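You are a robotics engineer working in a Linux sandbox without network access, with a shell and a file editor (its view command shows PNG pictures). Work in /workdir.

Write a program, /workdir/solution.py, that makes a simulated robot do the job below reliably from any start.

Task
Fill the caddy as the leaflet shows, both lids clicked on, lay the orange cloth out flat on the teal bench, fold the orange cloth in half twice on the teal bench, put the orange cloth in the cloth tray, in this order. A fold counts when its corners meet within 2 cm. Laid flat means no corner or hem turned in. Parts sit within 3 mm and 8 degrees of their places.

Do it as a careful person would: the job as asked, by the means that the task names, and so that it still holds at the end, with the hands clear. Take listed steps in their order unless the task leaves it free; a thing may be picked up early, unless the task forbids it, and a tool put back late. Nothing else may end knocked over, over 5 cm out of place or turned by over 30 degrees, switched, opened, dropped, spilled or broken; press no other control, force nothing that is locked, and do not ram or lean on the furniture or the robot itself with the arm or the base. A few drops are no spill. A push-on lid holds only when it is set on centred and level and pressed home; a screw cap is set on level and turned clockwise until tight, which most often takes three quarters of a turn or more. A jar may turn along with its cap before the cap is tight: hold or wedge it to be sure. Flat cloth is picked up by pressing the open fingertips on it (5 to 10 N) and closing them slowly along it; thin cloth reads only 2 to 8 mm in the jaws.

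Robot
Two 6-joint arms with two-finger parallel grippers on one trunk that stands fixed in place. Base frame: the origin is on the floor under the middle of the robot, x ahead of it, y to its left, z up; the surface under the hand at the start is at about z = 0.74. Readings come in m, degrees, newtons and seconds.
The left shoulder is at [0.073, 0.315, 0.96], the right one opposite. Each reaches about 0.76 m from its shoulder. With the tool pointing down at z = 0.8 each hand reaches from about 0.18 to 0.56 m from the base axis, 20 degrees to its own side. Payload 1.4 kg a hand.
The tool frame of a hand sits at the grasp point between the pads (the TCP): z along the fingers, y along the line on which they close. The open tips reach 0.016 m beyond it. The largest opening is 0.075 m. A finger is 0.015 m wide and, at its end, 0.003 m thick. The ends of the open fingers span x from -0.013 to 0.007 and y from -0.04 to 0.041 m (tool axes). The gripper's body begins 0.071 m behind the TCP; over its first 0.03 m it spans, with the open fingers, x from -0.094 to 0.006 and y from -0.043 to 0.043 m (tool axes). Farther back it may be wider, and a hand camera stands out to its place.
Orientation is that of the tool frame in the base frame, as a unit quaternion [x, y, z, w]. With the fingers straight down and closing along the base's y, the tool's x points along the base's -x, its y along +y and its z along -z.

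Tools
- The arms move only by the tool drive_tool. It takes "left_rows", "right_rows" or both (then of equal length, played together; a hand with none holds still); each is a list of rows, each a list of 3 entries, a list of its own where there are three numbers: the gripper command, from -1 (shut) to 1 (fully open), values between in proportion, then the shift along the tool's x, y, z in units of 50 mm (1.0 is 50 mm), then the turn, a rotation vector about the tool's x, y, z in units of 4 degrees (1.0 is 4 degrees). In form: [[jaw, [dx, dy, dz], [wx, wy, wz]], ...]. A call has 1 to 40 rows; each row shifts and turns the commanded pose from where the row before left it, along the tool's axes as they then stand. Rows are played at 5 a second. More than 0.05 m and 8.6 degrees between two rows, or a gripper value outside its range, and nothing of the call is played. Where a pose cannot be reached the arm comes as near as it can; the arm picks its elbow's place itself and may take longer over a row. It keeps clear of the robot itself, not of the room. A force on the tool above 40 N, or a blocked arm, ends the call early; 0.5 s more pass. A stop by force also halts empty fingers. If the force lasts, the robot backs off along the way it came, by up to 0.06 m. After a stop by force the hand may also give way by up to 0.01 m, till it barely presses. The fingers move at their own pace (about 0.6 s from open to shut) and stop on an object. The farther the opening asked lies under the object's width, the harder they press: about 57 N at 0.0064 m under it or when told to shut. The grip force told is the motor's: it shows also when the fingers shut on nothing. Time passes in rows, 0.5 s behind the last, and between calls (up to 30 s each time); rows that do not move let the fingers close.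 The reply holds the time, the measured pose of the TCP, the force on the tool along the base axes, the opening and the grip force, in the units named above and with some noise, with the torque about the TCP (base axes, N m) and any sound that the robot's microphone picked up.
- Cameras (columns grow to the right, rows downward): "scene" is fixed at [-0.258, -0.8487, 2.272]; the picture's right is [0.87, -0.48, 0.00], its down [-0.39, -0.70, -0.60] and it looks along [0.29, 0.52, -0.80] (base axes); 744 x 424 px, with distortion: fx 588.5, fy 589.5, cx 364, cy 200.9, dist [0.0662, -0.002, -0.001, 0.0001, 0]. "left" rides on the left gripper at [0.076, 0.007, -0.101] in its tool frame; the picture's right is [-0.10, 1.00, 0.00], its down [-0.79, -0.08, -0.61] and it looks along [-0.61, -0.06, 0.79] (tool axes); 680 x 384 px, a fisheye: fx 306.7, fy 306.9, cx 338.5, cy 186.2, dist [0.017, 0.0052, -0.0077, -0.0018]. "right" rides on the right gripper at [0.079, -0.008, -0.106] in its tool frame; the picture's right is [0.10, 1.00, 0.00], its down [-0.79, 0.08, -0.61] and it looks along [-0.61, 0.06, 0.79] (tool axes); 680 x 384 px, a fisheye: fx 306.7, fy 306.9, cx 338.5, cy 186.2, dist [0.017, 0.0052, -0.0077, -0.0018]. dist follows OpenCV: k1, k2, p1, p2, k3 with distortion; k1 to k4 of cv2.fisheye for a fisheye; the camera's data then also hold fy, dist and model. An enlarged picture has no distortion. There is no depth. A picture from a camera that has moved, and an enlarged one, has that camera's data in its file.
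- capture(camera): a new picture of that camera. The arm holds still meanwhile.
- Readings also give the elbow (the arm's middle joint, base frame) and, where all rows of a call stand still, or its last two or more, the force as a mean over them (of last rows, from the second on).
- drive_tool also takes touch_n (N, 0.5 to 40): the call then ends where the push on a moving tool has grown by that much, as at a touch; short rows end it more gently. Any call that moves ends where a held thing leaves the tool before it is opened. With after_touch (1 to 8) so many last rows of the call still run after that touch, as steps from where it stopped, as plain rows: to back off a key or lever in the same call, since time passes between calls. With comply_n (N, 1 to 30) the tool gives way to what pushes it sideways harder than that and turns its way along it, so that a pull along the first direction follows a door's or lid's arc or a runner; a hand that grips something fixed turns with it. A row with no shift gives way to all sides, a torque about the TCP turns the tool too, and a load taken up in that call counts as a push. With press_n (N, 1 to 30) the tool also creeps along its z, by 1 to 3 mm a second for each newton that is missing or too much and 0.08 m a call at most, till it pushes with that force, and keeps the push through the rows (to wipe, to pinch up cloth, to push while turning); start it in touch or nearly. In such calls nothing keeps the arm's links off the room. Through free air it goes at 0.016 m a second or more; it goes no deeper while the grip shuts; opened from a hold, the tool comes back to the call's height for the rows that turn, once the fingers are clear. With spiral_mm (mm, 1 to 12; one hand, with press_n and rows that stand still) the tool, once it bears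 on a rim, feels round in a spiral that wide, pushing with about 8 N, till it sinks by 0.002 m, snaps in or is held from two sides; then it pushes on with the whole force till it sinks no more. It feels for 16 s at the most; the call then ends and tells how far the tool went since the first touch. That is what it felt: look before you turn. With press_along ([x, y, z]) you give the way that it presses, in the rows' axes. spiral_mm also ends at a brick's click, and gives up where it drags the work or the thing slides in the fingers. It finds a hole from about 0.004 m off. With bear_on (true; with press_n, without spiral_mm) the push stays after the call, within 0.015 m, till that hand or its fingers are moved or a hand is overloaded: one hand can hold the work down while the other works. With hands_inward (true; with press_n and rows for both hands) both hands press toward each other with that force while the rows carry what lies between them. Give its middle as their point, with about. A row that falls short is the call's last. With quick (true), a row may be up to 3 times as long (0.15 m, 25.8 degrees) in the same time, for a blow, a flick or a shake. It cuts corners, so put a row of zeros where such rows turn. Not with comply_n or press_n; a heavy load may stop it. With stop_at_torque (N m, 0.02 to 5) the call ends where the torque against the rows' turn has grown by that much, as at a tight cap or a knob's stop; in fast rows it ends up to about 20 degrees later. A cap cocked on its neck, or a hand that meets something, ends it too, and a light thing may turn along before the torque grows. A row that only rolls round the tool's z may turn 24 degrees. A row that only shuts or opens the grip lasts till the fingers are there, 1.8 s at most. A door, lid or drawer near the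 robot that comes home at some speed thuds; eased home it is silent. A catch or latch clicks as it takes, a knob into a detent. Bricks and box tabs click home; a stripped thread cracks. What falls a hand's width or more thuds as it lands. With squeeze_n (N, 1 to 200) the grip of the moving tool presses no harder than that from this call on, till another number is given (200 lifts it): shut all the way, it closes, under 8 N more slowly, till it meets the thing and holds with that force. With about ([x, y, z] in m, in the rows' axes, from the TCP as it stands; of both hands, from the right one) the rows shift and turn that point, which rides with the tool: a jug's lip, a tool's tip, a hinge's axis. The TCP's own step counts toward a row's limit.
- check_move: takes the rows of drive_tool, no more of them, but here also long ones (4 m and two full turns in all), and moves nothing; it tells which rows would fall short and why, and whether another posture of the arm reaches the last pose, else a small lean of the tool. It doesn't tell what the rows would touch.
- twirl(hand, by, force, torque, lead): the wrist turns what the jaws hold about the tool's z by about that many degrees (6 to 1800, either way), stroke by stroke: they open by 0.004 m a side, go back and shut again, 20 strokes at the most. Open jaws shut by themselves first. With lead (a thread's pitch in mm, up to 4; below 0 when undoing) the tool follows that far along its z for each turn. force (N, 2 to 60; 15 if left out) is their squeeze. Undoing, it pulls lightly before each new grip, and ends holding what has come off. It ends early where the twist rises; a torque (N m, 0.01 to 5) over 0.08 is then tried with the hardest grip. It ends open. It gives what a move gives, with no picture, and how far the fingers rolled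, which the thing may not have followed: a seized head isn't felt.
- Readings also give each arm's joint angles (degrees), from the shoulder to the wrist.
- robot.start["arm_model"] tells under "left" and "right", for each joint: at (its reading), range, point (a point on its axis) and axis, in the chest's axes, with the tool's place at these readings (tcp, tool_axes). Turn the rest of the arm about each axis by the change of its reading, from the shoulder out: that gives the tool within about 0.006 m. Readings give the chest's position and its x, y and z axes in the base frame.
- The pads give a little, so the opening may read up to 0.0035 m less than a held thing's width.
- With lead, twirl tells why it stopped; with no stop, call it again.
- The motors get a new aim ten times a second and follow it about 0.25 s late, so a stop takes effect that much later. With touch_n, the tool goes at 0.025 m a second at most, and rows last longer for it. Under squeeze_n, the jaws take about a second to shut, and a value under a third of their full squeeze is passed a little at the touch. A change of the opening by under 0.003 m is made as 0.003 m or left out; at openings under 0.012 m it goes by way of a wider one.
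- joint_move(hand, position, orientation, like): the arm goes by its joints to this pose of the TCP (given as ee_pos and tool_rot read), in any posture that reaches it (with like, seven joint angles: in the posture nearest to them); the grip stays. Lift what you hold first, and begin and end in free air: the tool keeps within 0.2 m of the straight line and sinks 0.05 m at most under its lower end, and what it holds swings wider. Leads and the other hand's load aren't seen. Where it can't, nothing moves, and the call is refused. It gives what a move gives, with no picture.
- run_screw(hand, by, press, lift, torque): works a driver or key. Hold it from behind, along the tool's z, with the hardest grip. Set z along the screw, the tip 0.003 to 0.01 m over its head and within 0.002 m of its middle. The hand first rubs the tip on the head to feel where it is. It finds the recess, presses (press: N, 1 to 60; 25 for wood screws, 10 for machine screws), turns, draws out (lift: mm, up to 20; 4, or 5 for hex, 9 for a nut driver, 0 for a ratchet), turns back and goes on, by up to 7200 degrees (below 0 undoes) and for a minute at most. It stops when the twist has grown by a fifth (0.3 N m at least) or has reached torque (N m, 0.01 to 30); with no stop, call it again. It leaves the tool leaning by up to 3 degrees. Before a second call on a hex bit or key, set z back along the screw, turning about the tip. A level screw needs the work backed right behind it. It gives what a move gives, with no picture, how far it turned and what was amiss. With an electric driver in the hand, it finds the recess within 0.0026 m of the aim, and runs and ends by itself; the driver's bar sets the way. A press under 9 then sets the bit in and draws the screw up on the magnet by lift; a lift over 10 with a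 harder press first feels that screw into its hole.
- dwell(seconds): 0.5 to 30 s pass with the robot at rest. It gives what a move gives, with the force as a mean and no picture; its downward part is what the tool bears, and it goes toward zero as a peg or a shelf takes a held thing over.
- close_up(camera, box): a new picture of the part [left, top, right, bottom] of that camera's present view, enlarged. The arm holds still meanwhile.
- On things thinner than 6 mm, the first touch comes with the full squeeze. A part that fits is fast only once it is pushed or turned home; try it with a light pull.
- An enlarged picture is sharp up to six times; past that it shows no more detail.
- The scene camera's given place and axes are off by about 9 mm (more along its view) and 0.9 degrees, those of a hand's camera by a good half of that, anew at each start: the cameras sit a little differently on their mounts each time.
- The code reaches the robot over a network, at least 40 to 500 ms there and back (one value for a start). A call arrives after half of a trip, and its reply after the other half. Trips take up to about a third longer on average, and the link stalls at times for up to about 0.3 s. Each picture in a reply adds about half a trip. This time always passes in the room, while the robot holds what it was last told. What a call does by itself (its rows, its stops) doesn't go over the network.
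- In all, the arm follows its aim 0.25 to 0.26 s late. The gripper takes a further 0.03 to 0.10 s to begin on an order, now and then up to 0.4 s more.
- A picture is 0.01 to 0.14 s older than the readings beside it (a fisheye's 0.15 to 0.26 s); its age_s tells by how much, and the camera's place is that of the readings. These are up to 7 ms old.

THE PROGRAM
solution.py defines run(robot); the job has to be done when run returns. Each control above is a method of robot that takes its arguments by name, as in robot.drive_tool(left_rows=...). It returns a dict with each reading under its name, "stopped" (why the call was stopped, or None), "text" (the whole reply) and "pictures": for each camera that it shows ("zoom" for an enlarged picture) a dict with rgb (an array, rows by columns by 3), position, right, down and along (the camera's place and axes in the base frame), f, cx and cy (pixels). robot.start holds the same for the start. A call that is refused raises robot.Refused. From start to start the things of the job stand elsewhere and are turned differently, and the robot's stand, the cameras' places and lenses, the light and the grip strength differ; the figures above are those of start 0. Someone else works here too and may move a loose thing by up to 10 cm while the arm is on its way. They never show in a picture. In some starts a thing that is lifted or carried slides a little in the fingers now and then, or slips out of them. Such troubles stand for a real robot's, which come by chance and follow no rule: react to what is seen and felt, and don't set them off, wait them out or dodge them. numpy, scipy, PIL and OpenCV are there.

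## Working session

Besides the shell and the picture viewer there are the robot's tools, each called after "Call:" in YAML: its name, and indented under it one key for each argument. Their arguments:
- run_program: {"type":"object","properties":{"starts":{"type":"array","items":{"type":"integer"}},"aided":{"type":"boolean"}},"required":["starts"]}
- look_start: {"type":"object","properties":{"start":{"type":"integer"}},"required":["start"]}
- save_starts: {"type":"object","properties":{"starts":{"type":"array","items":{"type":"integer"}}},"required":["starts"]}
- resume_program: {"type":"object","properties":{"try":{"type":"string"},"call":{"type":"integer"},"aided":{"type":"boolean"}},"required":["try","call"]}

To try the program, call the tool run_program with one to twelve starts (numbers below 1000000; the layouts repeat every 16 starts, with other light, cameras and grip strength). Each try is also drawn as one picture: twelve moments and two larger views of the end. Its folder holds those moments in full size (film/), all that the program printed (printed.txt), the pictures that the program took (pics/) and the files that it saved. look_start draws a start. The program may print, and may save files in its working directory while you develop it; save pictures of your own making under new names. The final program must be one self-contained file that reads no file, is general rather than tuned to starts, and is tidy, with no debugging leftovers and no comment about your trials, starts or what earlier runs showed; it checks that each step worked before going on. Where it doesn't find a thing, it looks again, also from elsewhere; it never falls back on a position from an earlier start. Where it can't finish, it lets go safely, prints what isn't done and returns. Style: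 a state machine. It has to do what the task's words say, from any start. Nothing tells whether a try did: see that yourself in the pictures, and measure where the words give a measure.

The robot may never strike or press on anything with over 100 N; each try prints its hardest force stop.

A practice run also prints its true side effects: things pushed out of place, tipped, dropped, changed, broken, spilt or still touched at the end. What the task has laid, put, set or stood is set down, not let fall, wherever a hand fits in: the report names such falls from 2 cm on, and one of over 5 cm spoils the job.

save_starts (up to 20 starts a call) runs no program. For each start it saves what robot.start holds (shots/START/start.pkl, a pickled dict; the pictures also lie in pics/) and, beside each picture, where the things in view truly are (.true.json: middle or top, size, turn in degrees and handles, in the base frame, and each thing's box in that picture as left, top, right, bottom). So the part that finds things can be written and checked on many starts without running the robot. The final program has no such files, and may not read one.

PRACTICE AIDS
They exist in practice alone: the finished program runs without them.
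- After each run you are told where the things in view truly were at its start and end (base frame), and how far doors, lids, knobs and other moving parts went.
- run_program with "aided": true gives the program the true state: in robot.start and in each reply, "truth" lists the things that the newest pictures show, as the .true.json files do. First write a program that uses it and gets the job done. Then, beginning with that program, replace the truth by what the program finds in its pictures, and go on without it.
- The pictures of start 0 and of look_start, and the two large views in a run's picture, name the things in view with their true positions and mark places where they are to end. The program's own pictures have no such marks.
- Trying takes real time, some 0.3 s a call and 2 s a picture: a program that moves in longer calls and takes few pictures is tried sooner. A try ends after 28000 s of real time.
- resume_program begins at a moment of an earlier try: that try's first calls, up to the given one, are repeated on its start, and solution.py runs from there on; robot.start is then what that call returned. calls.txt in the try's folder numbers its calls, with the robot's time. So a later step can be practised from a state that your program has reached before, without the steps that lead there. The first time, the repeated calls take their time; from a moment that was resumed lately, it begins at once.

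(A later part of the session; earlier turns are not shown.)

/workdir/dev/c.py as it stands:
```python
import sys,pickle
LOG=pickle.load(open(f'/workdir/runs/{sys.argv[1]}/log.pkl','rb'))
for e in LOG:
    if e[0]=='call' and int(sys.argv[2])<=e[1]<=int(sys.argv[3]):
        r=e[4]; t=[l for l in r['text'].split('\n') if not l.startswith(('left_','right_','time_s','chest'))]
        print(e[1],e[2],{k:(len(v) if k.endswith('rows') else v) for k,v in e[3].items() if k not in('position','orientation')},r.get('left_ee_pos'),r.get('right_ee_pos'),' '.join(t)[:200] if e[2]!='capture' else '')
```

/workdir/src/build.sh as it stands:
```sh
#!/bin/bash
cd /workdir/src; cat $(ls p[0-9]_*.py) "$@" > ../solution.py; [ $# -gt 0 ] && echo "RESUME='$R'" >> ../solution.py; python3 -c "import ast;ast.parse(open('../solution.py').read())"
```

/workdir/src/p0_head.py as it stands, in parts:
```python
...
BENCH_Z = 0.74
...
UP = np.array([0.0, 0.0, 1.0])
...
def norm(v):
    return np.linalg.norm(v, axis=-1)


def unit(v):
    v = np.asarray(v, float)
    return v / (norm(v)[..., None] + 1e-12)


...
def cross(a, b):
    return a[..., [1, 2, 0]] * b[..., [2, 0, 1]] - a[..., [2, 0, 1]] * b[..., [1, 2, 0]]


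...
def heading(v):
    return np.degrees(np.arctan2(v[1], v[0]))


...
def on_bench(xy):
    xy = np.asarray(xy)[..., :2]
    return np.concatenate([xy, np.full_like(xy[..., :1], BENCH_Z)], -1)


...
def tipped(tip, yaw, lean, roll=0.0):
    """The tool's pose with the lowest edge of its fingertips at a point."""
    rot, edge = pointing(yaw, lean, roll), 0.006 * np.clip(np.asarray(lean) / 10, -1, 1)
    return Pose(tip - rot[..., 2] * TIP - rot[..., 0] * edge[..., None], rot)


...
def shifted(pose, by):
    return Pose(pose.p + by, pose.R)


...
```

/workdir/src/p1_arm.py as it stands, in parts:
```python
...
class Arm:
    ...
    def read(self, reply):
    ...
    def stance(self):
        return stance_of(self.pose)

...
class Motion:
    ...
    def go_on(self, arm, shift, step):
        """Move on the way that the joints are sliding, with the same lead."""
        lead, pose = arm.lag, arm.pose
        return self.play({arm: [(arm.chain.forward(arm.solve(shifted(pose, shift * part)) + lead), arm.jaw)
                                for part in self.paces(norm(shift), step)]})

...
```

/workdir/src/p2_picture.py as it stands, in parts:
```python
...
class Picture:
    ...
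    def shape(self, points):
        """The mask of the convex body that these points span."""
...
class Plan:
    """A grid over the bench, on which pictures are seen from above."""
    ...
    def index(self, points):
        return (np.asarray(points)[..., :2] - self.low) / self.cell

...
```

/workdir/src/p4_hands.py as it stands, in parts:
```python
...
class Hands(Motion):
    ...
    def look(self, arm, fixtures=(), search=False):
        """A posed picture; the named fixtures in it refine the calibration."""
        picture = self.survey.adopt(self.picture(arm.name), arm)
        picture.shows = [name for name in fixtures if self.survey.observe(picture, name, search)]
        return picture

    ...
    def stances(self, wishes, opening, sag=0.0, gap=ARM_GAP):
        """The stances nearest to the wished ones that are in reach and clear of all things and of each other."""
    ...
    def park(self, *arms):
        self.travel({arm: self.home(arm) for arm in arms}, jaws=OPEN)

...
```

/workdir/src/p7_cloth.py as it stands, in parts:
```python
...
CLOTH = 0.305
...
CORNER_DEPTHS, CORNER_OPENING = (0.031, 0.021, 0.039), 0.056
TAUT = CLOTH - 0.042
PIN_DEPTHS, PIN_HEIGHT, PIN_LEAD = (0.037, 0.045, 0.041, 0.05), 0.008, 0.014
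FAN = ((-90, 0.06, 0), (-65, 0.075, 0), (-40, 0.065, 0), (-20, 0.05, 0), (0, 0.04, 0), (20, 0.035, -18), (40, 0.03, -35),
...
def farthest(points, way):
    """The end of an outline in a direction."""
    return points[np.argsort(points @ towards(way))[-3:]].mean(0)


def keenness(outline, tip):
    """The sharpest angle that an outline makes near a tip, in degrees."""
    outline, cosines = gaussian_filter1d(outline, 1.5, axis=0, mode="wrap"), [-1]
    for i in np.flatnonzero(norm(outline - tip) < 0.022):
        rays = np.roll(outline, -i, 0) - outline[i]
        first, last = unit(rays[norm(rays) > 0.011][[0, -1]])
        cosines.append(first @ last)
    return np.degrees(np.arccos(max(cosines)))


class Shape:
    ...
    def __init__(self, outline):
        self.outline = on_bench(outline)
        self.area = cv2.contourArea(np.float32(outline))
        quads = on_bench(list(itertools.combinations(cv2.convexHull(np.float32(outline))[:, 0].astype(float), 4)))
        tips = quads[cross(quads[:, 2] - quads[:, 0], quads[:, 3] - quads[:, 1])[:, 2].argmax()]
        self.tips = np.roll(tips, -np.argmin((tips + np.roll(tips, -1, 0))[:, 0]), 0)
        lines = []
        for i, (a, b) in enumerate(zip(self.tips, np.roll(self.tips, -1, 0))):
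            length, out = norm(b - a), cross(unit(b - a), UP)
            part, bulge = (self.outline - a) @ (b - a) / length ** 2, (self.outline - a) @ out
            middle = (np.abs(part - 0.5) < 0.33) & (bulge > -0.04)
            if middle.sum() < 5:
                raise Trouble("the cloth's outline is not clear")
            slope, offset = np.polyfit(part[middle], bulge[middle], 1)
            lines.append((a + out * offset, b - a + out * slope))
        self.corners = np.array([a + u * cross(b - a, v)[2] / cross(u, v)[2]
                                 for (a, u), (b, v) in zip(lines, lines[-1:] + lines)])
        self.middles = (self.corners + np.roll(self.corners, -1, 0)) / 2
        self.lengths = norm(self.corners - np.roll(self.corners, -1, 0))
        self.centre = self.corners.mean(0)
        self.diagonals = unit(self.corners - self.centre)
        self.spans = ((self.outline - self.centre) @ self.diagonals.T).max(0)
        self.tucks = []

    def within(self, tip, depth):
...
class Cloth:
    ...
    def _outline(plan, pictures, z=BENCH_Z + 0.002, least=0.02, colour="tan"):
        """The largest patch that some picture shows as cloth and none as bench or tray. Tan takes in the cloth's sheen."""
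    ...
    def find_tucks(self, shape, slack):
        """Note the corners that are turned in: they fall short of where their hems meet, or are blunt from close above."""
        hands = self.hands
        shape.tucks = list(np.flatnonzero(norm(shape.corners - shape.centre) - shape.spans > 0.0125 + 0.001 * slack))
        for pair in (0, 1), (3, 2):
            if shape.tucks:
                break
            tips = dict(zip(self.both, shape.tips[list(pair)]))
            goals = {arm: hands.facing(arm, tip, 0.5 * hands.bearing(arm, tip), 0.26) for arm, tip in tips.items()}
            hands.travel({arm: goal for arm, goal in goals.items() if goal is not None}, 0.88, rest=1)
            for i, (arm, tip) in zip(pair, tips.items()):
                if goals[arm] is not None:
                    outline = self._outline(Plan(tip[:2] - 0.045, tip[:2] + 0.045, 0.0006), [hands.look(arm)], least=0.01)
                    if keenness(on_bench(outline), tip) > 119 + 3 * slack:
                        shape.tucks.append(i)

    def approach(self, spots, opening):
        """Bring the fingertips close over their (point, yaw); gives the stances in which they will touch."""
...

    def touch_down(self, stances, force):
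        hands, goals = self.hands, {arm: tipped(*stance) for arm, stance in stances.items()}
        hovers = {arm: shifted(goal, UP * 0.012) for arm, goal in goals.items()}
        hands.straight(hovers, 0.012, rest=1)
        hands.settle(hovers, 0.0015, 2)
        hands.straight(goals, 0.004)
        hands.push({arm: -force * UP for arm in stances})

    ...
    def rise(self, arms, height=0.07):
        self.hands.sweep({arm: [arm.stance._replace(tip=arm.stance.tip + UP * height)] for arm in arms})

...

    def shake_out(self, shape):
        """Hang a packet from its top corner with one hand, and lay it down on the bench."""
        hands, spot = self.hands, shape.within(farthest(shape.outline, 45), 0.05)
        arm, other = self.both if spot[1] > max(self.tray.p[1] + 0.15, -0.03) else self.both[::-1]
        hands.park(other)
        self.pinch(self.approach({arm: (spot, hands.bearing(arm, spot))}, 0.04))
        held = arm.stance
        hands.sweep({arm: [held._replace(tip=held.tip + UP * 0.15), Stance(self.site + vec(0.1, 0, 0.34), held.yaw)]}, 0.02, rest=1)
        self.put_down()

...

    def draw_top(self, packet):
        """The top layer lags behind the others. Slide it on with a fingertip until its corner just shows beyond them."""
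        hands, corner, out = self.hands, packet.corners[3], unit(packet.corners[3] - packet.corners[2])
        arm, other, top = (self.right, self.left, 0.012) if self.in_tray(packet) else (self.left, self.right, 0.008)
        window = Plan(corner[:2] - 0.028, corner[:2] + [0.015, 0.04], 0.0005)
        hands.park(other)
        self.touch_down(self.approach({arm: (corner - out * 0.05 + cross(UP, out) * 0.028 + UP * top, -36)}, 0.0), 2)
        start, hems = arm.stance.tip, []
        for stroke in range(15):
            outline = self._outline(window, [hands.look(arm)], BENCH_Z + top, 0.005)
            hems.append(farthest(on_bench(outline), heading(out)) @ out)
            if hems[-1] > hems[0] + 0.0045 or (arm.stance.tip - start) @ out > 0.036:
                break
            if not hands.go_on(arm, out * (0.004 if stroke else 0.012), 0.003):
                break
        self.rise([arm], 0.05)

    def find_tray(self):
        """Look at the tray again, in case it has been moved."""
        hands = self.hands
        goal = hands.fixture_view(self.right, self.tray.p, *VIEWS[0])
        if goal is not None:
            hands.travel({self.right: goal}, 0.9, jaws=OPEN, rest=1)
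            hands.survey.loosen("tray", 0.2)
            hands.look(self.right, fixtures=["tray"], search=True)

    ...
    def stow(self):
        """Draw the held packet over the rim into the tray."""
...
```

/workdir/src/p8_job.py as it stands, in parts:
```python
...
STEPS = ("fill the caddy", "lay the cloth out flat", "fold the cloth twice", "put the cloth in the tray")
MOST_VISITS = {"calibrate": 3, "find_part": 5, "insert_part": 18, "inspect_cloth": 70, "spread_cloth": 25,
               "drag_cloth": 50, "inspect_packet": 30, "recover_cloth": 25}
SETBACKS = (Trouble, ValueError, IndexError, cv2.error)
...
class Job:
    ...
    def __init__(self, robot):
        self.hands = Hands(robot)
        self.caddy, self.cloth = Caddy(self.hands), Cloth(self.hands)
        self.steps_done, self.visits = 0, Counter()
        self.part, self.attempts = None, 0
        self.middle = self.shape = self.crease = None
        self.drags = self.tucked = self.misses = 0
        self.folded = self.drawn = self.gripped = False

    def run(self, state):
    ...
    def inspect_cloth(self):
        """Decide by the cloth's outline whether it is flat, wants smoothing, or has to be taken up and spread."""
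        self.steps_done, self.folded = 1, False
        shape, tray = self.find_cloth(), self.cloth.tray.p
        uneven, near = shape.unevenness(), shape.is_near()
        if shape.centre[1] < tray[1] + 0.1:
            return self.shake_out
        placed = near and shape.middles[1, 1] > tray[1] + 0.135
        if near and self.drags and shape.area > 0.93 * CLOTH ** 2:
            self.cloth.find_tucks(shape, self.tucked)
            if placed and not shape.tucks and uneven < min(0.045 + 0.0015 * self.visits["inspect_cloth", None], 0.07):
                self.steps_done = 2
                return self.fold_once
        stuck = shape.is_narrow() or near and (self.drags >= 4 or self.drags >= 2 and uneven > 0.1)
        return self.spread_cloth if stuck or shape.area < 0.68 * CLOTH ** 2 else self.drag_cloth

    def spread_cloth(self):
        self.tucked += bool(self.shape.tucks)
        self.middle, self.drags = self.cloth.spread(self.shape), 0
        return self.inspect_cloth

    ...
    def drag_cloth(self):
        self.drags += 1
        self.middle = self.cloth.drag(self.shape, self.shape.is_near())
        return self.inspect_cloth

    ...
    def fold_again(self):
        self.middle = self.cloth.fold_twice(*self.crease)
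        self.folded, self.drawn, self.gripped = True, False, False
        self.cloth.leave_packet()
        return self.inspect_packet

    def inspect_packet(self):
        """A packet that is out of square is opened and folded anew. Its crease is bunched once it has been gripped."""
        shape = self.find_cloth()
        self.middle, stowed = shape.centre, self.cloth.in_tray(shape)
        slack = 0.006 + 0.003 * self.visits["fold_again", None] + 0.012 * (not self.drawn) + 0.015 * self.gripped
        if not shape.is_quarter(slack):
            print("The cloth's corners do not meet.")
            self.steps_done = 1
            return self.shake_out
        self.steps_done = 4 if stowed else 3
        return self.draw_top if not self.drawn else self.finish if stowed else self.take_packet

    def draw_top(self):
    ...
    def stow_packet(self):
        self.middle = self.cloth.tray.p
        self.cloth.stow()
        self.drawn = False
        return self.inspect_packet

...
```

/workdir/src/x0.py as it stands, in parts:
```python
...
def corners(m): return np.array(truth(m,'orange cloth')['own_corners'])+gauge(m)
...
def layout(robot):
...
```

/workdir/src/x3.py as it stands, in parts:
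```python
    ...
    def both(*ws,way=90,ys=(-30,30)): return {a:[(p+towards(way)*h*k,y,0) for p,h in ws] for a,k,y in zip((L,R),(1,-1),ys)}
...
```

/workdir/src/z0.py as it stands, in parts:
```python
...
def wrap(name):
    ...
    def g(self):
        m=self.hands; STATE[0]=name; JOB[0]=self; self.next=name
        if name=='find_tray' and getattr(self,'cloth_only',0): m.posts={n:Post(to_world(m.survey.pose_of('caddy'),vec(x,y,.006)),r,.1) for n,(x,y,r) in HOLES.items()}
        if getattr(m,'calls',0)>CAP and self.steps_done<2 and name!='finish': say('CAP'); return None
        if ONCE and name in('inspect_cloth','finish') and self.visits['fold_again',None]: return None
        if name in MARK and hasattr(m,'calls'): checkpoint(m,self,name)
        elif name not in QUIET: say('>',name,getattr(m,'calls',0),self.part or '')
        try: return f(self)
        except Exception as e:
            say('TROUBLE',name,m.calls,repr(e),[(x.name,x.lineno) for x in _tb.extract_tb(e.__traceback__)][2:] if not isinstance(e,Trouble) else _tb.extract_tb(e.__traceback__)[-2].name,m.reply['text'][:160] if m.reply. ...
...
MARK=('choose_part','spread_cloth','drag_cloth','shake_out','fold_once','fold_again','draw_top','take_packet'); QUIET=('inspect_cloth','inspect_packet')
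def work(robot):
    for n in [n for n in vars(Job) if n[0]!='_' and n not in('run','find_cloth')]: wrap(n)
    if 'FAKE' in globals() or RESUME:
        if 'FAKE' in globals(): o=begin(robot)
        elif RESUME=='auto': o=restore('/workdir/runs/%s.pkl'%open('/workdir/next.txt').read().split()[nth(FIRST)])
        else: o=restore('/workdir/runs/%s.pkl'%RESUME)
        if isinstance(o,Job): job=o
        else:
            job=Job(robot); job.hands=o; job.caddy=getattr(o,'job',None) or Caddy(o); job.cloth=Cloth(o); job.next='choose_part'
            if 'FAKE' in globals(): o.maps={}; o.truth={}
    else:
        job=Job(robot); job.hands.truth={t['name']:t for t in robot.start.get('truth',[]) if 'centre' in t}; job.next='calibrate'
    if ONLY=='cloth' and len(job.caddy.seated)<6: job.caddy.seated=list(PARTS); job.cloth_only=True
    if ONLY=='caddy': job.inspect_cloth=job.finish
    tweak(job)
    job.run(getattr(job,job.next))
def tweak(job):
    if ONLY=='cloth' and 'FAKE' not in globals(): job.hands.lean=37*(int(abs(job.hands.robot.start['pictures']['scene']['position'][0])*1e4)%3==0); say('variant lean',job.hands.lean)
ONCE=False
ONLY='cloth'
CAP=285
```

```bash
cd /workdir/runs; for s in 216 210 232; do echo == $s; grep -vE "^  top|far|seen|drop" 109_start$s/say.txt | sed -e 's/, /,/g' -e 's/checkpoint//' | cut -c1-130 | head -48; done; cat ../dev/tv.py
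```

```text
== 216
variant lean 0
> calibrate 0 
 30 choose_part t=59
> find_tray 30 
see cloth 38 A0.29 U0.720 at [377,-11] len [184,223,80,213] blunt [17,10,0,2] open 0.31 top 65
 38 spread_cloth t=0
see cloth 64 A0.28 U0.730 at [499,-338] len [277,180,178,79] blunt [-37,59,-5,-51] open 0.23 top 60
 64 shake_out t=0
see cloth 88 A0.31 U0.850 at [439,-88] len [64,429,299,181] blunt [-28,3,134,-1] open 0.34 top 56
 88 spread_cloth t=0
see cloth 109 A0.41 U0.683 at [310,-75] len [294,93,231,228] blunt [7,-11,9,-19] open 0.42 top 40
 109 spread_cloth t=0
see cloth 130 A0.78 U0.234 at [491,-42] len [272,288,224,293] blunt [14,13,-3,-17] open 0.76 top 27
 130 spread_cloth t=0
see cloth 152 A0.58 U0.435 at [355,-66] len [230,256,234,226] blunt [2,-5,31,-16] open 0.57 top 41
 152 spread_cloth t=0
see cloth 176 A0.89 U0.209 at [490,-56] len [310,304,246,302] blunt [13,16,-2,-12] open 0.86 top 29
 176 spread_cloth t=0
see cloth 198 A0.79 U0.217 at [395,-52] len [260,282,275,265] blunt [-27,-10,11,3] open 0.76 top 34
 198 drag_cloth t=0
see cloth 214 A0.91 U0.110 at [468,-68] len [273,307,274,302] blunt [-12,0,3,-6] open 0.90 top 22
 214 spread_cloth t=0
TROUBLE spread_cloth 237 Trouble('the cloth is not in the fingers') shut 
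> recover_cloth 237 
see cloth 248 A0.88 U0.130 at [475,-67] len [272,298,267,304] blunt [-2,4,-2,0] open 0.87 top 29
 248 spread_cloth t=0
see cloth 274 A0.80 U0.211 at [402,-53] len [266,272,276,274] blunt [-12,-22,14,-2] open 0.78 top 30
 274 drag_cloth t=0
see cloth 291 A0.91 U0.106 at [474,-49] len [283,306,273,301] blunt [10,0,4,-1] open 0.88 top 23
CAP
== 210
variant lean 0
> calibrate 0 
 40 choose_part t=83
> find_tray 40 
see cloth 48 A0.30 U0.707 at [418,-31] len [192,237,101,183] blunt [17,12,5,0] open 0.31 top 65
 48 spread_cloth t=0
see cloth 73 A0.42 U0.591 at [357,-73] len [301,127,165,244] blunt [13,-11,-25,13] open 0.41 top 51
 73 spread_cloth t=0
see cloth 100 A0.65 U0.358 at [493,-66] len [204,289,200,307] blunt [0,-1,7,5] open 0.64 top 30
 100 spread_cloth t=0
see cloth 121 A0.67 U0.388 at [369,-52] len [294,189,308,224] blunt [-9,-13,5,5] open 0.65 top 30
 121 spread_cloth t=0
TROUBLE spread_cloth 130 Trouble('the cloth is not in the fingers') shut 
> recover_cloth 130 
see cloth 143 A0.61 U0.417 at [364,-51] len [303,177,275,218] blunt [-8,-5,-2,5] open 0.61 top 28
 143 spread_cloth t=0
see cloth 165 A0.66 U0.348 at [389,-59] len [280,207,316,206] blunt [-24,-14,6,6] open 0.65 top 28
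 165 spread_cloth t=0
see cloth 187 A0.87 U0.189 at [489,-23] len [324,285,262,276] blunt [8,11,-3,-8] open 0.86 top 32
 187 drag_cloth t=0
see cloth 203 A1.02 U0.038 at [433,-43] len [315,310,304,303] blunt [-1,4,1,-2] open 0.98 top 9
  tucks 210 [] keen0132 [99,93,100,89] blunt [-1,4,1,-2] in [-8,-2,-4,-7] z [1,1,1,1] -10/21 6/15
 210 fold_once t=0
  flaps l 222 w1.8 [[-139,15,1],[141,17,1]]
  flaps r 223 w1.8 [[-136,-20,1],[143,-16,1]]
 227 fold_again t=609
see packet 256 A0.25 U0.755 at [401,33] len [155,156,153,150] blunt [2,2,0,-1] open 0.25 top 15 MAX 10 xy 10 [[3,-5,2],[-3,1,5],[-
 256 draw_top t=0
see packet 283 A0.25 U0.756 at [400,37] len [152,156,153,153] blunt [0,2,-1,2] open 0.25 top 17 MAX 14 xy 14 [[4,-7,2],[-4,4,3],[-
 283 take_packet t=0
  shut w7.7 1/-1/13
> stow_packet 295 
see tray 303 A0.25 U0.759 at [433,-365] len [149,150,153,157] blunt [2,-1,-1,0] open 0.26 top 27 MAX 9 xy 8 [[3,-2,5],[-5,-2,10],[
 303 draw_top t=0
see tray 323 A0.25 U0.758 at [432,-363] len [149,152,154,156] blunt [3,-1,-2,-2] open 0.26 top 26 MAX 9 xy 9 [[4,-2,5],[-5,-2,9],[
> finish 323 
== 232
variant lean 37
> calibrate 0 
 32 choose_part t=58
> find_tray 32 
see cloth 40 A0.30 U0.715 at [378,-10] len [186,223,80,216] blunt [21,9,1,2] open 0.31 top 65
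 40 spread_cloth t=0
see cloth 65 A0.26 U0.745 at [578,-54] len [127,88,267,268] blunt [-20,-27,1,98] open 0.27 top 49
 65 spread_cloth t=0
see cloth 90 A0.85 U0.206 at [345,-22] len [281,278,276,341] blunt [75,-41,8,5] open 0.81 top 34
 90 spread_cloth t=0
TROUBLE spread_cloth 99 Trouble('the cloth is not in the fingers') shut 
> recover_cloth 99 
see cloth 112 A0.72 U0.355 at [394,-59] len [319,259,206,261] blunt [36,-5,-20,-6] open 0.69 top 50
 112 drag_cloth t=0
see cloth 129 A0.78 U0.230 at [445,-68] len [312,275,243,259] blunt [32,-12,-4,-11] open 0.75 top 42
 129 drag_cloth t=0
see cloth 146 A0.83 U0.199 at [479,-62] len [295,265,246,307] blunt [19,-13,-6,-1] open 0.80 top 35
 146 spread_cloth t=0
see cloth 167 A0.85 U0.168 at [389,-40] len [264,309,307,260] blunt [-7,4,7,13] open 0.83 top 38
 167 drag_cloth t=0
see cloth 183 A1.00 U0.042 at [479,-52] len [307,312,299,302] blunt [-2,7,1,0] open 0.97 top 16
 183 drag_cloth t=0
see cloth 198 A1.02 U0.048 at [436,-51] len [316,309,300,308] blunt [3,4,2,-2] open 1.00 top 14
  tucks 201 [0] keen0132 [133,107] blunt [3,4,2,-2] in [8,-1,-3,-2] z [12,1,1,14] -22/-1 12/-0
 201 drag_cloth t=0
see cloth 218 A1.03 U0.021 at [481,-52] len [310,307,305,308] blunt [-1,4,0,-2] open 1.00 top 13
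 218 drag_cloth t=0
see cloth 234 A1.02 U0.031 at [441,-52] len [308,307,306,306] blunt [-2,1,4,-2] open 0.99 top 12
  tucks 237 [0] keen0132 [133,106] blunt [-2,1,4,-2] in [4,-4,-1,-3] z [12,1,1,9] -21/1 13/-0
 237 spread_cloth t=0
see cloth 258 A0.87 U0.164 at [476,-53] len [317,271,265,286] blunt [9,9,-8,-18] open 0.82 top 31
 258 drag_cloth t=0
see cloth 274 A1.02 U0.048 at [432,-24] len [311,306,300,310] blunt [3,4,3,-7] open 0.99 top 12
  tucks 277 [0] keen0132 [136,104] blunt [3,4,3,-7] in [5,-3,0,-3] z [12,1,1,11] -18/-1 16/-0
 277 drag_cloth t=0
CAP
from mkfl import *
import subprocess,re
if len(sys.argv)>2:
    for a in sys.argv[1:]: subprocess.run(['python3','tv.py',a])
    ims=[cv2.imread('/tmp/t_%s.png'%a) for a in sys.argv[1:]]; w=max(i.shape[1] for i in ims)
    cv2.imwrite('/workdir/v/a.png',np.vstack([np.pad(i,((0,0),(0,w-i.shape[1]),(0,0))) for i in ims])); sys.exit()
run,s=sys.argv[1].split(':'); LOG=pickle.load(open(f'/workdir/runs/{run}_start{s}/log.pkl','rb')); calls={e[1]:e for e in LOG if e[0]=='call'}; looks={e[1]:e for e in LOG if e[0]=='look'}
ns=[int(e[1].split()[1]) for e in LOG if e[0]=='say' and e[1].startswith('  top')]; ns=[n for n in ns if n<ns[0]+14]
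sp=[int(e[1].split()[2]) for e in LOG if e[0]=='say' and e[1].startswith('see tray')]
ns=[ns[0],ns[-1]]+([max(n for n in looks if n<=sp[0])] if sp else [])
T=lambda n:np.array([t for t in calls[n][4]['truth'] if t['name']=='orange cloth'][0]['own_corners'])
row=[]
for n in ns:
    p=pic(calls,looks[n]); u=p.project(T(n).mean(0)); h=55 if n<ns[0]+14 else 45
    x0,y0=int(u[0]-h*1.4),int(u[1]-h); raw=np.pad(p.rgb,((100,100),(100,100),(0,0)))[y0+100:y0+100+2*h,x0+100:x0+100+int(2.8*h)][...,::-1]
    k=300/(2*h); im=cv2.resize(np.uint8(np.clip(raw*1.25,0,255)),(420,300),interpolation=cv2.INTER_CUBIC)
    for j,c in enumerate(T(n)): v=(p.project(c)-[x0,y0]+.5)*k; cv2.circle(im,(int(v[0]),int(v[1])),1,(0,0,0),1)
    cv2.putText(im,f'{sys.argv[1]}:{n}',(3,12),0,.42,(0,255,255),1); row.append(im)
cv2.imwrite('/tmp/t_%s.png'%sys.argv[1],np.hstack(row))
```

```bash
cd /workdir/src; cp p7_cloth.py old7_109.txt; cp p8_job.py old8_109.txt; python3 - <<'E'
s=open('p7_cloth.py').read()
def rep(a,b):
    global s
    assert s.count(a)==1,a
    s=s.replace(a,b)
rep("rays[norm(rays) > 0.011]","rays[norm(rays) > 0.02]")
rep("""        shape.tucks = list(np.flatnonzero(norm(shape.corners - shape.centre) - shape.spans > 0.0125 + 0.001 * slack))
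""","""        shape.tucks = list(np.flatnonzero(shape.shortfalls > DEEP_TUCK + 0.001 * slack))
""")
rep("> 119 + 3 * slack","> 121 + 3 * slack")
rep("""        self.tucks = []
""","""        self.shortfalls = norm(self.corners - self.centre) - self.spans
        self.tucks = []
""")
rep("TAUT = CLOTH - 0.042\n","TAUT, DEEP_TUCK = CLOTH - 0.042, 0.015\n")
rep("""    def touch_down(self, stances, force):
        hands, goals = self.hands, {arm: tipped(*stance) for arm, stance in stances.items()}
        hovers = {arm: shifted(goal, UP * 0.012) for arm, goal in goals.items()}
""","""    def touch_down(self, stances, force, run=UP * 0.012):
        hands, goals = self.hands, {arm: tipped(*stance) for arm, stance in stances.items()}
        hovers = {arm: shifted(goal, run) for arm, goal in goals.items()}
""")
rep("""    def shake_out(self, shape):
""","""    def press_corner(self, shape, i):
        \"\"\"Flatten a corner that is bent up or down, with a fingertip that comes down on it at a slant.\"\"\"
        arm, other = self.both[::1 if i in (0, 3) else -1]
        crease, way = shape.corners[i] - shape.diagonals[i] * 0.0095, shape.diagonals[i] * (1 if i < 2 else -1)
        self.hands.park(other)
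        self.touch_down(self.approach({arm: (crease + way * 0.008, heading(-way))}, 0.0), 6, UP * 0.022 - way * 0.015)
        self.rise([arm], 0.05)

    def shake_out(self, shape):
""")
a=s.index("    def draw_top(self, packet):"); b=s.index("    def find_tray(self):")
s=s[:a]+'''    def draw_top(self, packet):
        """The top layer lags behind the others. Slide it on with a fingertip until its corner shows beyond them."""
        hands, arm, corner, out = self.hands, self.left, packet.corners[3], unit(packet.corners[3] - packet.corners[2])
        window = Plan(corner[:2] - 0.028, corner[:2] + [0.015, 0.04], 0.0005)
        hands.park(self.right)
        self.touch_down(self.approach({arm: (corner - out * 0.05 + cross(UP, out) * 0.028 + UP * 0.008, -36)}, 0.0), 2)
        start, hems = arm.stance.tip, []
        for stroke in range(15):
            outline = self._outline(window, [hands.look(arm)], BENCH_Z + 0.008, 0.005)
            hems.append(farthest(on_bench(outline), heading(out)) @ out)
            if hems[-1] > min([hems[0] + 0.003, *hems[1:2]]) + 0.004 or (arm.stance.tip - start) @ out > 0.036:
                break
            if not hands.go_on(arm, out * (0.004 if stroke else 0.012), 0.003):
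                break
        self.rise([arm], 0.05)

'''+s[b:]
open('p7_cloth.py','w').write(s)

s=open('p8_job.py').read()
rep("""        self.folded = self.drawn = self.gripped = False
""","""        self.pressed = self.folded = self.drawn = self.gripped = False
""")
rep("""                return self.fold_once
""","""                return self.fold_once
            if shape.tucks and not self.pressed and shape.shortfalls.max() < DEEP_TUCK:
                return self.press_corners
""")
rep("""    def spread_cloth(self):
""","""    def press_corners(self):
        self.pressed = True
        for corner in self.shape.tucks:
            self.cloth.press_corner(self.shape, corner)
        return self.inspect_cloth

    def spread_cloth(self):
""")
rep("""        self.drags += 1
""","""        self.drags, self.pressed = self.drags + 1, False
""")
rep("""+ 0.012 * (not self.drawn) + 0.015 * self.gripped""","""+ (0.015 if self.gripped else 0.012 * (not self.drawn))""")
rep("""        return self.draw_top if not self.drawn else self.finish if stowed else self.take_packet
""","""        return self.finish if stowed else self.take_packet if self.drawn else self.draw_top
""")
rep("""        self.gripped = True
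""","""        self.gripped, self.drawn = True, False
""")
rep("""        self.cloth.stow()
        self.drawn = False
""","""        self.cloth.stow()
""")
rep(""""drag_cloth": 50,""",""""drag_cloth": 50, "press_corners": 25,""")
rep('"inspect_cloth": 70','"inspect_cloth": 90')
open('p8_job.py','w').write(s)
E
grep -n "def turn\b\|def heading\|def towards\|def pointing\|def tipped" -A6 p0_head.py | head -60; R= ./build.sh dbg.py x0.py z0.py; cd ../dev; KE='[90,90,130,130,130,90,90,90]' S='[(.09,.11,10)]+[(.152,.152)]*7+[(.076,.076)]*20' XY=.54,0 G="TROU|EXC|calls|done|check|tucks|press" W=150 bash dry.sh 0 | tr '|' '\n'
```

```text
57:def turn(rotvec):
58-    return cv2.Rodrigues(np.asarray(rotvec, float))[0]
59-
60-
61-def turn_of(matrix):
62-    return Rotation.from_matrix(matrix).as_rotvec()
63-
--
78:def heading(v):
79-    return np.degrees(np.arctan2(v[1], v[0]))
80-
81-
82:def towards(degrees):
83-    angle = np.radians(degrees)
84-    return np.stack([np.cos(angle), np.sin(angle), 0 * angle], -1)
85-
86-
87-def on_bench(xy):
88-    xy = np.asarray(xy)[..., :2]
--
92:def pointing(yaw=0.0, lean=0.0, roll=0.0):
93-    """Tool axes: the camera looks along yaw; the fingers lean that way, and roll to its left."""
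94-    yaw, lean, roll = np.broadcast_arrays(yaw, lean, roll)
95-    across, down = (spun(towards(yaw), np.radians(roll), v) for v in (towards(yaw + 90), -UP))
96-    along = spun(across, -np.radians(lean), down)
97-    return np.stack([cross(across, along), across, along], -1)
98-
--
100:def tipped(tip, yaw, lean, roll=0.0):
101-    """The tool's pose with the lowest edge of its fingertips at a point."""
102-    rot, edge = pointing(yaw, lean, roll), 0.006 * np.clip(np.asarray(lean) / 10, -1, 1)
103-    return Pose(tip - rot[..., 2] * TIP - rot[..., 0] * edge[..., None], rot)
104-
105-
106-def stance_of(pose):
== 0
press_corners: the right hand cannot reach [ 0.572 -0.247  0.779] 
 calls 260 t 573 
 checkpoint 30 choose_part t=66 
 checkpoint 38 spread_cloth t=6 
 checkpoint 61 drag_cloth t=58 
 checkpoint 75 drag_cloth t=82 
   tucks 96 [3, 2] keen0132 [90, 90, 130, 130] blunt [0, 0, 0, 0] in [95, 107, 134, 161] z [3, 1, 1, 1] -13/20 3/15 
 > press_corners 96  
 TROUBLE press_corners 108 Trouble('the right hand cannot reach [ 0.572 -0.247  0.779]') straight  
   tucks 123 [0] keen0132 [130, 90] blunt [0, 0, 0, 0] in [95, 107, 134, 161] z [3, 1, 1, 1] -24/-0 7/0 
 checkpoint 123 drag_cloth t=162 
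 checkpoint 137 drag_cloth t=187 
   tucks 158 [] keen0132 [90, 90, 90, 90] blunt [0, 0, 0, 0] in [95, 107, 134, 161] z [3, 1, 1, 1] -13/20 3/15 
 checkpoint 158 fold_once t=215 
 checkpoint 169 fold_again t=245 
 checkpoint 191 shake_out t=304 
 checkpoint 213 spread_cloth t=355 
 checkpoint 239 spread_cloth t=434 
 checkpoint 264 spread_cloth t=494 
 
```

```bash
cd /workdir/src; python3 - <<'E'
s=open('p7_cloth.py').read()
a="""        self.touch_down(self.approach({arm: (crease + way * 0.008, heading(-way))}, 0.0), 6, UP * 0.022 - way * 0.015)
"""
b="""        stance, run = self.approach({arm: (crease + way * 0.008, heading(-way))}, 0.0)[arm], UP * 0.022 - way * 0.015
        above = self.hands.stances({arm: stance._replace(tip=stance.tip + run)}, 0.0)[arm]
        self.touch_down({arm: above._replace(tip=stance.tip)}, 6, run)
"""
assert a in s; open('p7_cloth.py','w').write(s.replace(a,b))
E
R= ./build.sh dbg.py x0.py z0.py; cd ../dev; KE='[90,90,130,130,130,130,90,90]' S='[(.09,.11,10)]+[(.152,.152)]*6+[(.076,.076)]*20' XY=.54,0 G="TROU|EXC|calls|done|check|tucks|press" W=150 bash dry.sh 0 | tr '|' '\n'; cd ../runs; for s in 196 207 210 212 226 228 239 242; do grep -A3 "fold_once t" 109_start$s/say.txt | grep -E "pinch" | sed "s/^/$s/"; done; cd ../dev; python3 c.py 109_start207 128 137;  python3 c.py 109_start207 187 198; python3 flv.py 109:207:137 109:228:198 109:242:237 109:239:196 109:210:222
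```

```text
== 0
The job is done. 
 calls 367 t 588 
 checkpoint 30 choose_part t=66 
 checkpoint 38 spread_cloth t=6 
 checkpoint 61 drag_cloth t=58 
 checkpoint 75 drag_cloth t=82 
   tucks 96 [3, 2] keen0132 [90, 90, 130, 130] blunt [0, 0, 0, 0] in [95, 107, 134, 161] z [3, 1, 1, 1] -13/20 3/15 
 > press_corners 96  
   tucks 122 [0, 1] keen0132 [130, 130] blunt [0, 0, 0, 0] in [95, 107, 134, 161] z [3, 1, 1, 1] -24/-0 7/0 
 checkpoint 122 drag_cloth t=160 
 checkpoint 136 drag_cloth t=184 
   tucks 157 [] keen0132 [90, 90, 90, 90] blunt [0, 0, 0, 0] in [95, 107, 134, 161] z [3, 1, 1, 1] -13/20 3/15 
 checkpoint 157 fold_once t=212 
 checkpoint 168 fold_again t=242 
 checkpoint 190 draw_top t=302 
 checkpoint 221 take_packet t=335 
 TROUBLE take_packet 232 Trouble('not all layers are in the fingers') take_packet  
 checkpoint 242 draw_top t=372 
 checkpoint 273 take_packet t=405 
 TROUBLE take_packet 284 Trouble('not all layers are in the fingers') take_packet  
 checkpoint 294 draw_top t=442 
 checkpoint 325 take_packet t=475 
 TROUBLE take_packet 336 Trouble('not all layers are in the fingers') take_packet  
 checkpoint 346 draw_top t=512 
 checkpoint 377 take_packet t=545 
 
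128 drive_tool {'left_rows': 24, 'right_rows': 24} [0.4573, 0.1387, 0.8579] [0.4368, -0.1289, 0.8587] left joints allow a turn about the tool's z of: [50.0, -190.0] right joints allow a turn about the tool's z of: [0.0, -230.0] head pan, tilt: [4.2, 51.5]
129 drive_tool {'left_rows': 3, 'right_rows': 3} [0.4533, 0.1429, 0.8199] [0.4377, -0.1305, 0.8205] left joints allow a turn about the tool's z of: [50.0, -190.0] right joints allow a turn about the tool's z of: [0.0, -230.0] head pan, tilt: [4.2, 51.5]
130 drive_tool {'left_rows': 8, 'right_rows': 8} [0.456, 0.1392, 0.7718] [0.4388, -0.1271, 0.7722] left joints allow a turn about the tool's z of: [50.0, -190.0] right joints allow a turn about the tool's z of: [0.0, -230.0] head pan, tilt: [4.2, 51.5]
131 drive_tool {'left_rows': 2, 'right_rows': 2} [0.4569, 0.1409, 0.7716] [0.4431, -0.1275, 0.772] left joints allow a turn about the tool's z of: [50.0, -190.0] right joints allow a turn about the tool's z of: [0.0, -230.0] head pan, tilt: [4.2, 51.5]
132 drive_tool {'left_rows': 2} [0.4579, 0.1394, 0.7709] [0.4435, -0.1274, 0.772] left joints allow a turn about the tool's z of: [50.0, -190.0] head pan, tilt: [4.2, 51.5]
133 drive_tool {'left_rows': 6, 'right_rows': 6} [0.4589, 0.1396, 0.7606] [0.4405, -0.1277, 0.7609] left joints allow a turn about the tool's z of: [50.0, -190.0] right joints allow a turn about the tool's z of: [0.0, -230.0] head pan, tilt: [4.2, 51.5]
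134 drive_tool {'left_rows': 3, 'right_rows': 3} [0.4579, 0.1387, 0.757] [0.4397, -0.1293, 0.7574] left joints allow a turn about the tool's z of: [50.0, -190.0] right joints allow a turn about the tool's z of: [0.0, -230.0] head pan, tilt: [4.2, 51.5]
135 drive_tool {'left_rows': 11, 'right_rows': 11} [0.4603, 0.1386, 0.7569] [0.4427, -0.1277, 0.757] left joints allow a turn about the tool's z of: [50.0, -190.0] right joints allow a turn about the tool's z of: [0.0, -230.0] head pan, tilt: [4.2, 51.5]
136 drive_tool {'left_rows': 2, 'right_rows': 2} [0.4603, 0.1387, 0.7569] [0.4427, -0.1277, 0.757] left joints allow a turn about the tool's z of: [50.0, -190.0] right joints allow a turn about the tool's z of: [0.0, -230.0] head pan, tilt: [4.2, 51.5]
137 capture {'camera': 'left'} None None 
187 drive_tool {'left_rows': 24, 'right_rows': 24} [0.4529, 0.1478, 0.8567] [0.4343, -0.124, 0.8632] left joints allow a turn about the tool's z of: [50.0, -190.0] right joints allow a turn about the tool's z of: [0.0, -240.0] head pan, tilt: [4.2, 51.5]
188 drive_tool {'left_rows': 3, 'right_rows': 3} [0.4531, 0.1483, 0.8229] [0.4312, -0.1242, 0.821] left joints allow a turn about the tool's z of: [50.0, -190.0] right joints allow a turn about the tool's z of: [0.0, -240.0] head pan, tilt: [4.2, 51.5]
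189 drive_tool {'left_rows': 8, 'right_rows': 8} [0.455, 0.1492, 0.7702] [0.4335, -0.1217, 0.7716] left joints allow a turn about the tool's z of: [50.0, -190.0] right joints allow a turn about the tool's z of: [0.0, -230.0] head pan, tilt: [4.2, 51.5]
190 drive_tool {'left_rows': 2, 'right_rows': 2} [0.4533, 0.148, 0.7695] [0.4358, -0.1233, 0.7722] left joints allow a turn about the tool's z of: [50.0, -190.0] right joints allow a turn about the tool's z of: [0.0, -230.0] head pan, tilt: [4.2, 51.5]
191 drive_tool {'right_rows': 2} [0.4533, 0.1479, 0.7695] [0.437, -0.1206, 0.7735] right joints allow a turn about the tool's z of: [0.0, -230.0] head pan, tilt: [4.2, 51.5]
192 drive_tool {'left_rows': 6, 'right_rows': 6} [0.4532, 0.1495, 0.7584] [0.4349, -0.1215, 0.7597] left joints allow a turn about the tool's z of: [50.0, -190.0] right joints allow a turn about the tool's z of: [0.0, -230.0] head pan, tilt: [4.2, 51.5]
193 drive_tool {'left_rows': 3, 'right_rows': 3} [0.4524, 0.1487, 0.7567] [0.4334, -0.1227, 0.7572] left joints allow a turn about the tool's z of: [50.0, -190.0] right joints allow a turn about the tool's z of: [0.0, -230.0] head pan, tilt: [4.2, 51.5]
194 drive_tool {'left_rows': 11, 'right_rows': 11} [0.4546, 0.1501, 0.7589] [0.436, -0.1222, 0.7583] left joints allow a turn about the tool's z of: [50.0, -190.0] right joints allow a turn about the tool's z of: [0.0, -240.0] head pan, tilt: [4.2, 51.5] stopped in row 9 (right hand): the held thing 
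195 drive_tool {'left_rows': 3, 'right_rows': 3} [0.4541, 0.1493, 0.7578] [0.4353, -0.1231, 0.7573] left joints allow a turn about the tool's z of: [50.0, -190.0] right joints allow a turn about the tool's z of: [0.0, -240.0] head pan, tilt: [4.2, 51.5]
196 drive_tool {'left_rows': 4, 'right_rows': 4} [0.4544, 0.1494, 0.7578] [0.436, -0.1236, 0.7573] left joints allow a turn about the tool's z of: [50.0, -190.0] right joints allow a turn about the tool's z of: [0.0, -240.0] head pan, tilt: [4.2, 51.5]
197 drive_tool {'left_rows': 2, 'right_rows': 2} [0.4544, 0.1494, 0.7578] [0.436, -0.1236, 0.7573] left joints allow a turn about the tool's z of: [50.0, -190.0] right joints allow a turn about the tool's z of: [0.0, -240.0] head pan, tilt: [4.2, 51.5]
198 capture {'camera': 'left'} None None 
```

View /workdir/v/a.png

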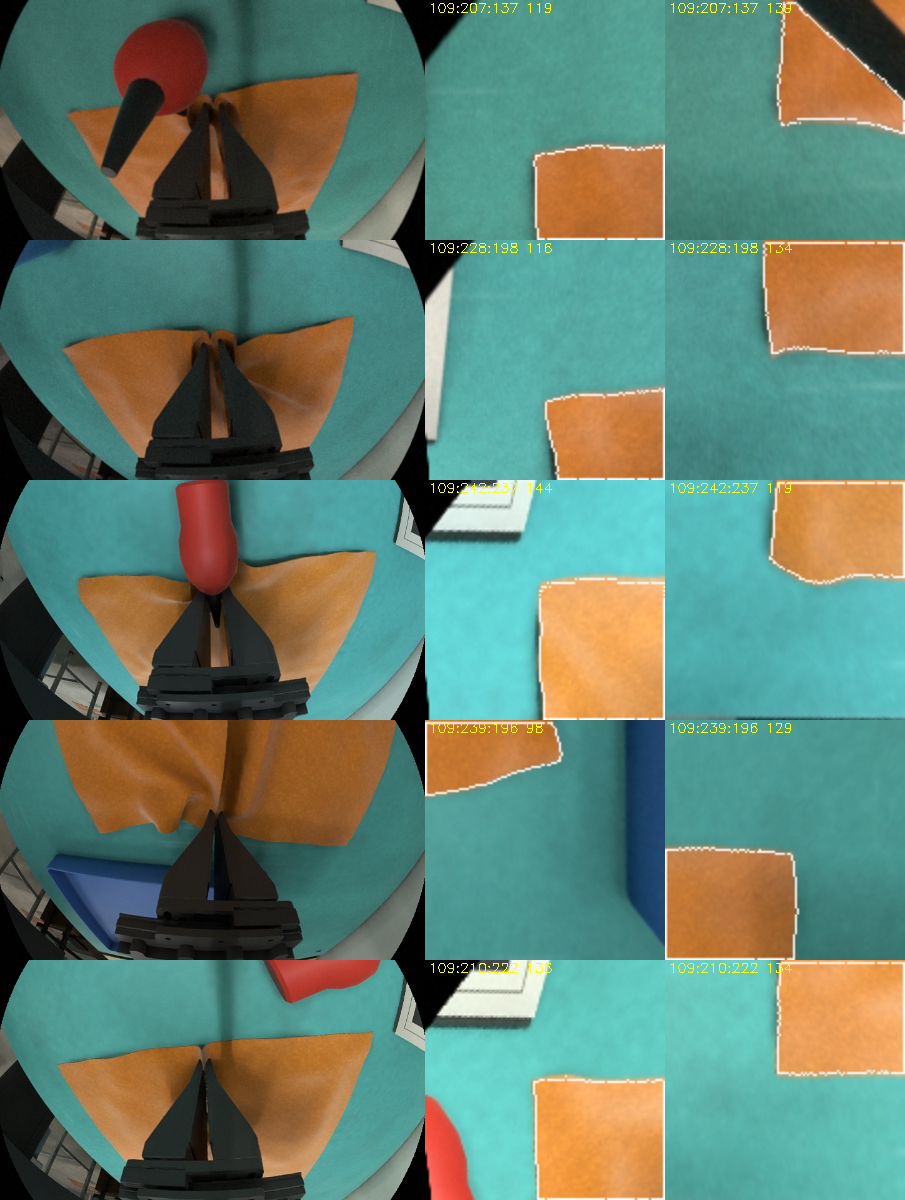

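```bash
cd /workdir/src; python3 - <<'E'
s=open('x0.py').read()
a=s.index("def tweak(job):"); b=s.index("ONCE=False")
s=s[:a]+"def tweak(job): pass\n"+s[b:]
s=s.replace("def work(robot):\n","def work(robot):\n    global ONLY\n    if ONLY=='mixed': ONLY='cloth' if layout(robot)%16 in (2,4,8,15) else 'caddy'\n")
s=s.replace("    if ONLY=='caddy': job.inspect_cloth=job.finish","    if ONLY=='caddy': job.find_tray=job.finish")
s=s.replace("if getattr(m,'calls',0)>CAP and self.steps_done<2","if getattr(m,'calls',0)>CAP+50*(ONLY=='caddy') and self.steps_done<2")
open('x0.py','w').write(s)
E
printf "ONLY='mixed'\nCAP=290\n" > z0.py; R= ./build.sh dbg.py x0.py z0.py; python3 -m pyflakes ../solution.py 2>&1 | head; grep -h "checkpoint.*choose_part" ../runs/107_start155/say.txt ../runs/107_start154/say.txt
```

```text
python3.13: No module named pyflakes
checkpoint 32 choose_part t=63
checkpoint 32 choose_part t=60
checkpoint 70 choose_part t=0
checkpoint 94 choose_part t=0
checkpoint 125 choose_part t=0
checkpoint 155 choose_part t=0
checkpoint 186 choose_part t=0
checkpoint 214 choose_part t=0
Traceback (most recent call last):
  File "<stdin>", line 2, in <module>
ValueError: substring not found
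```

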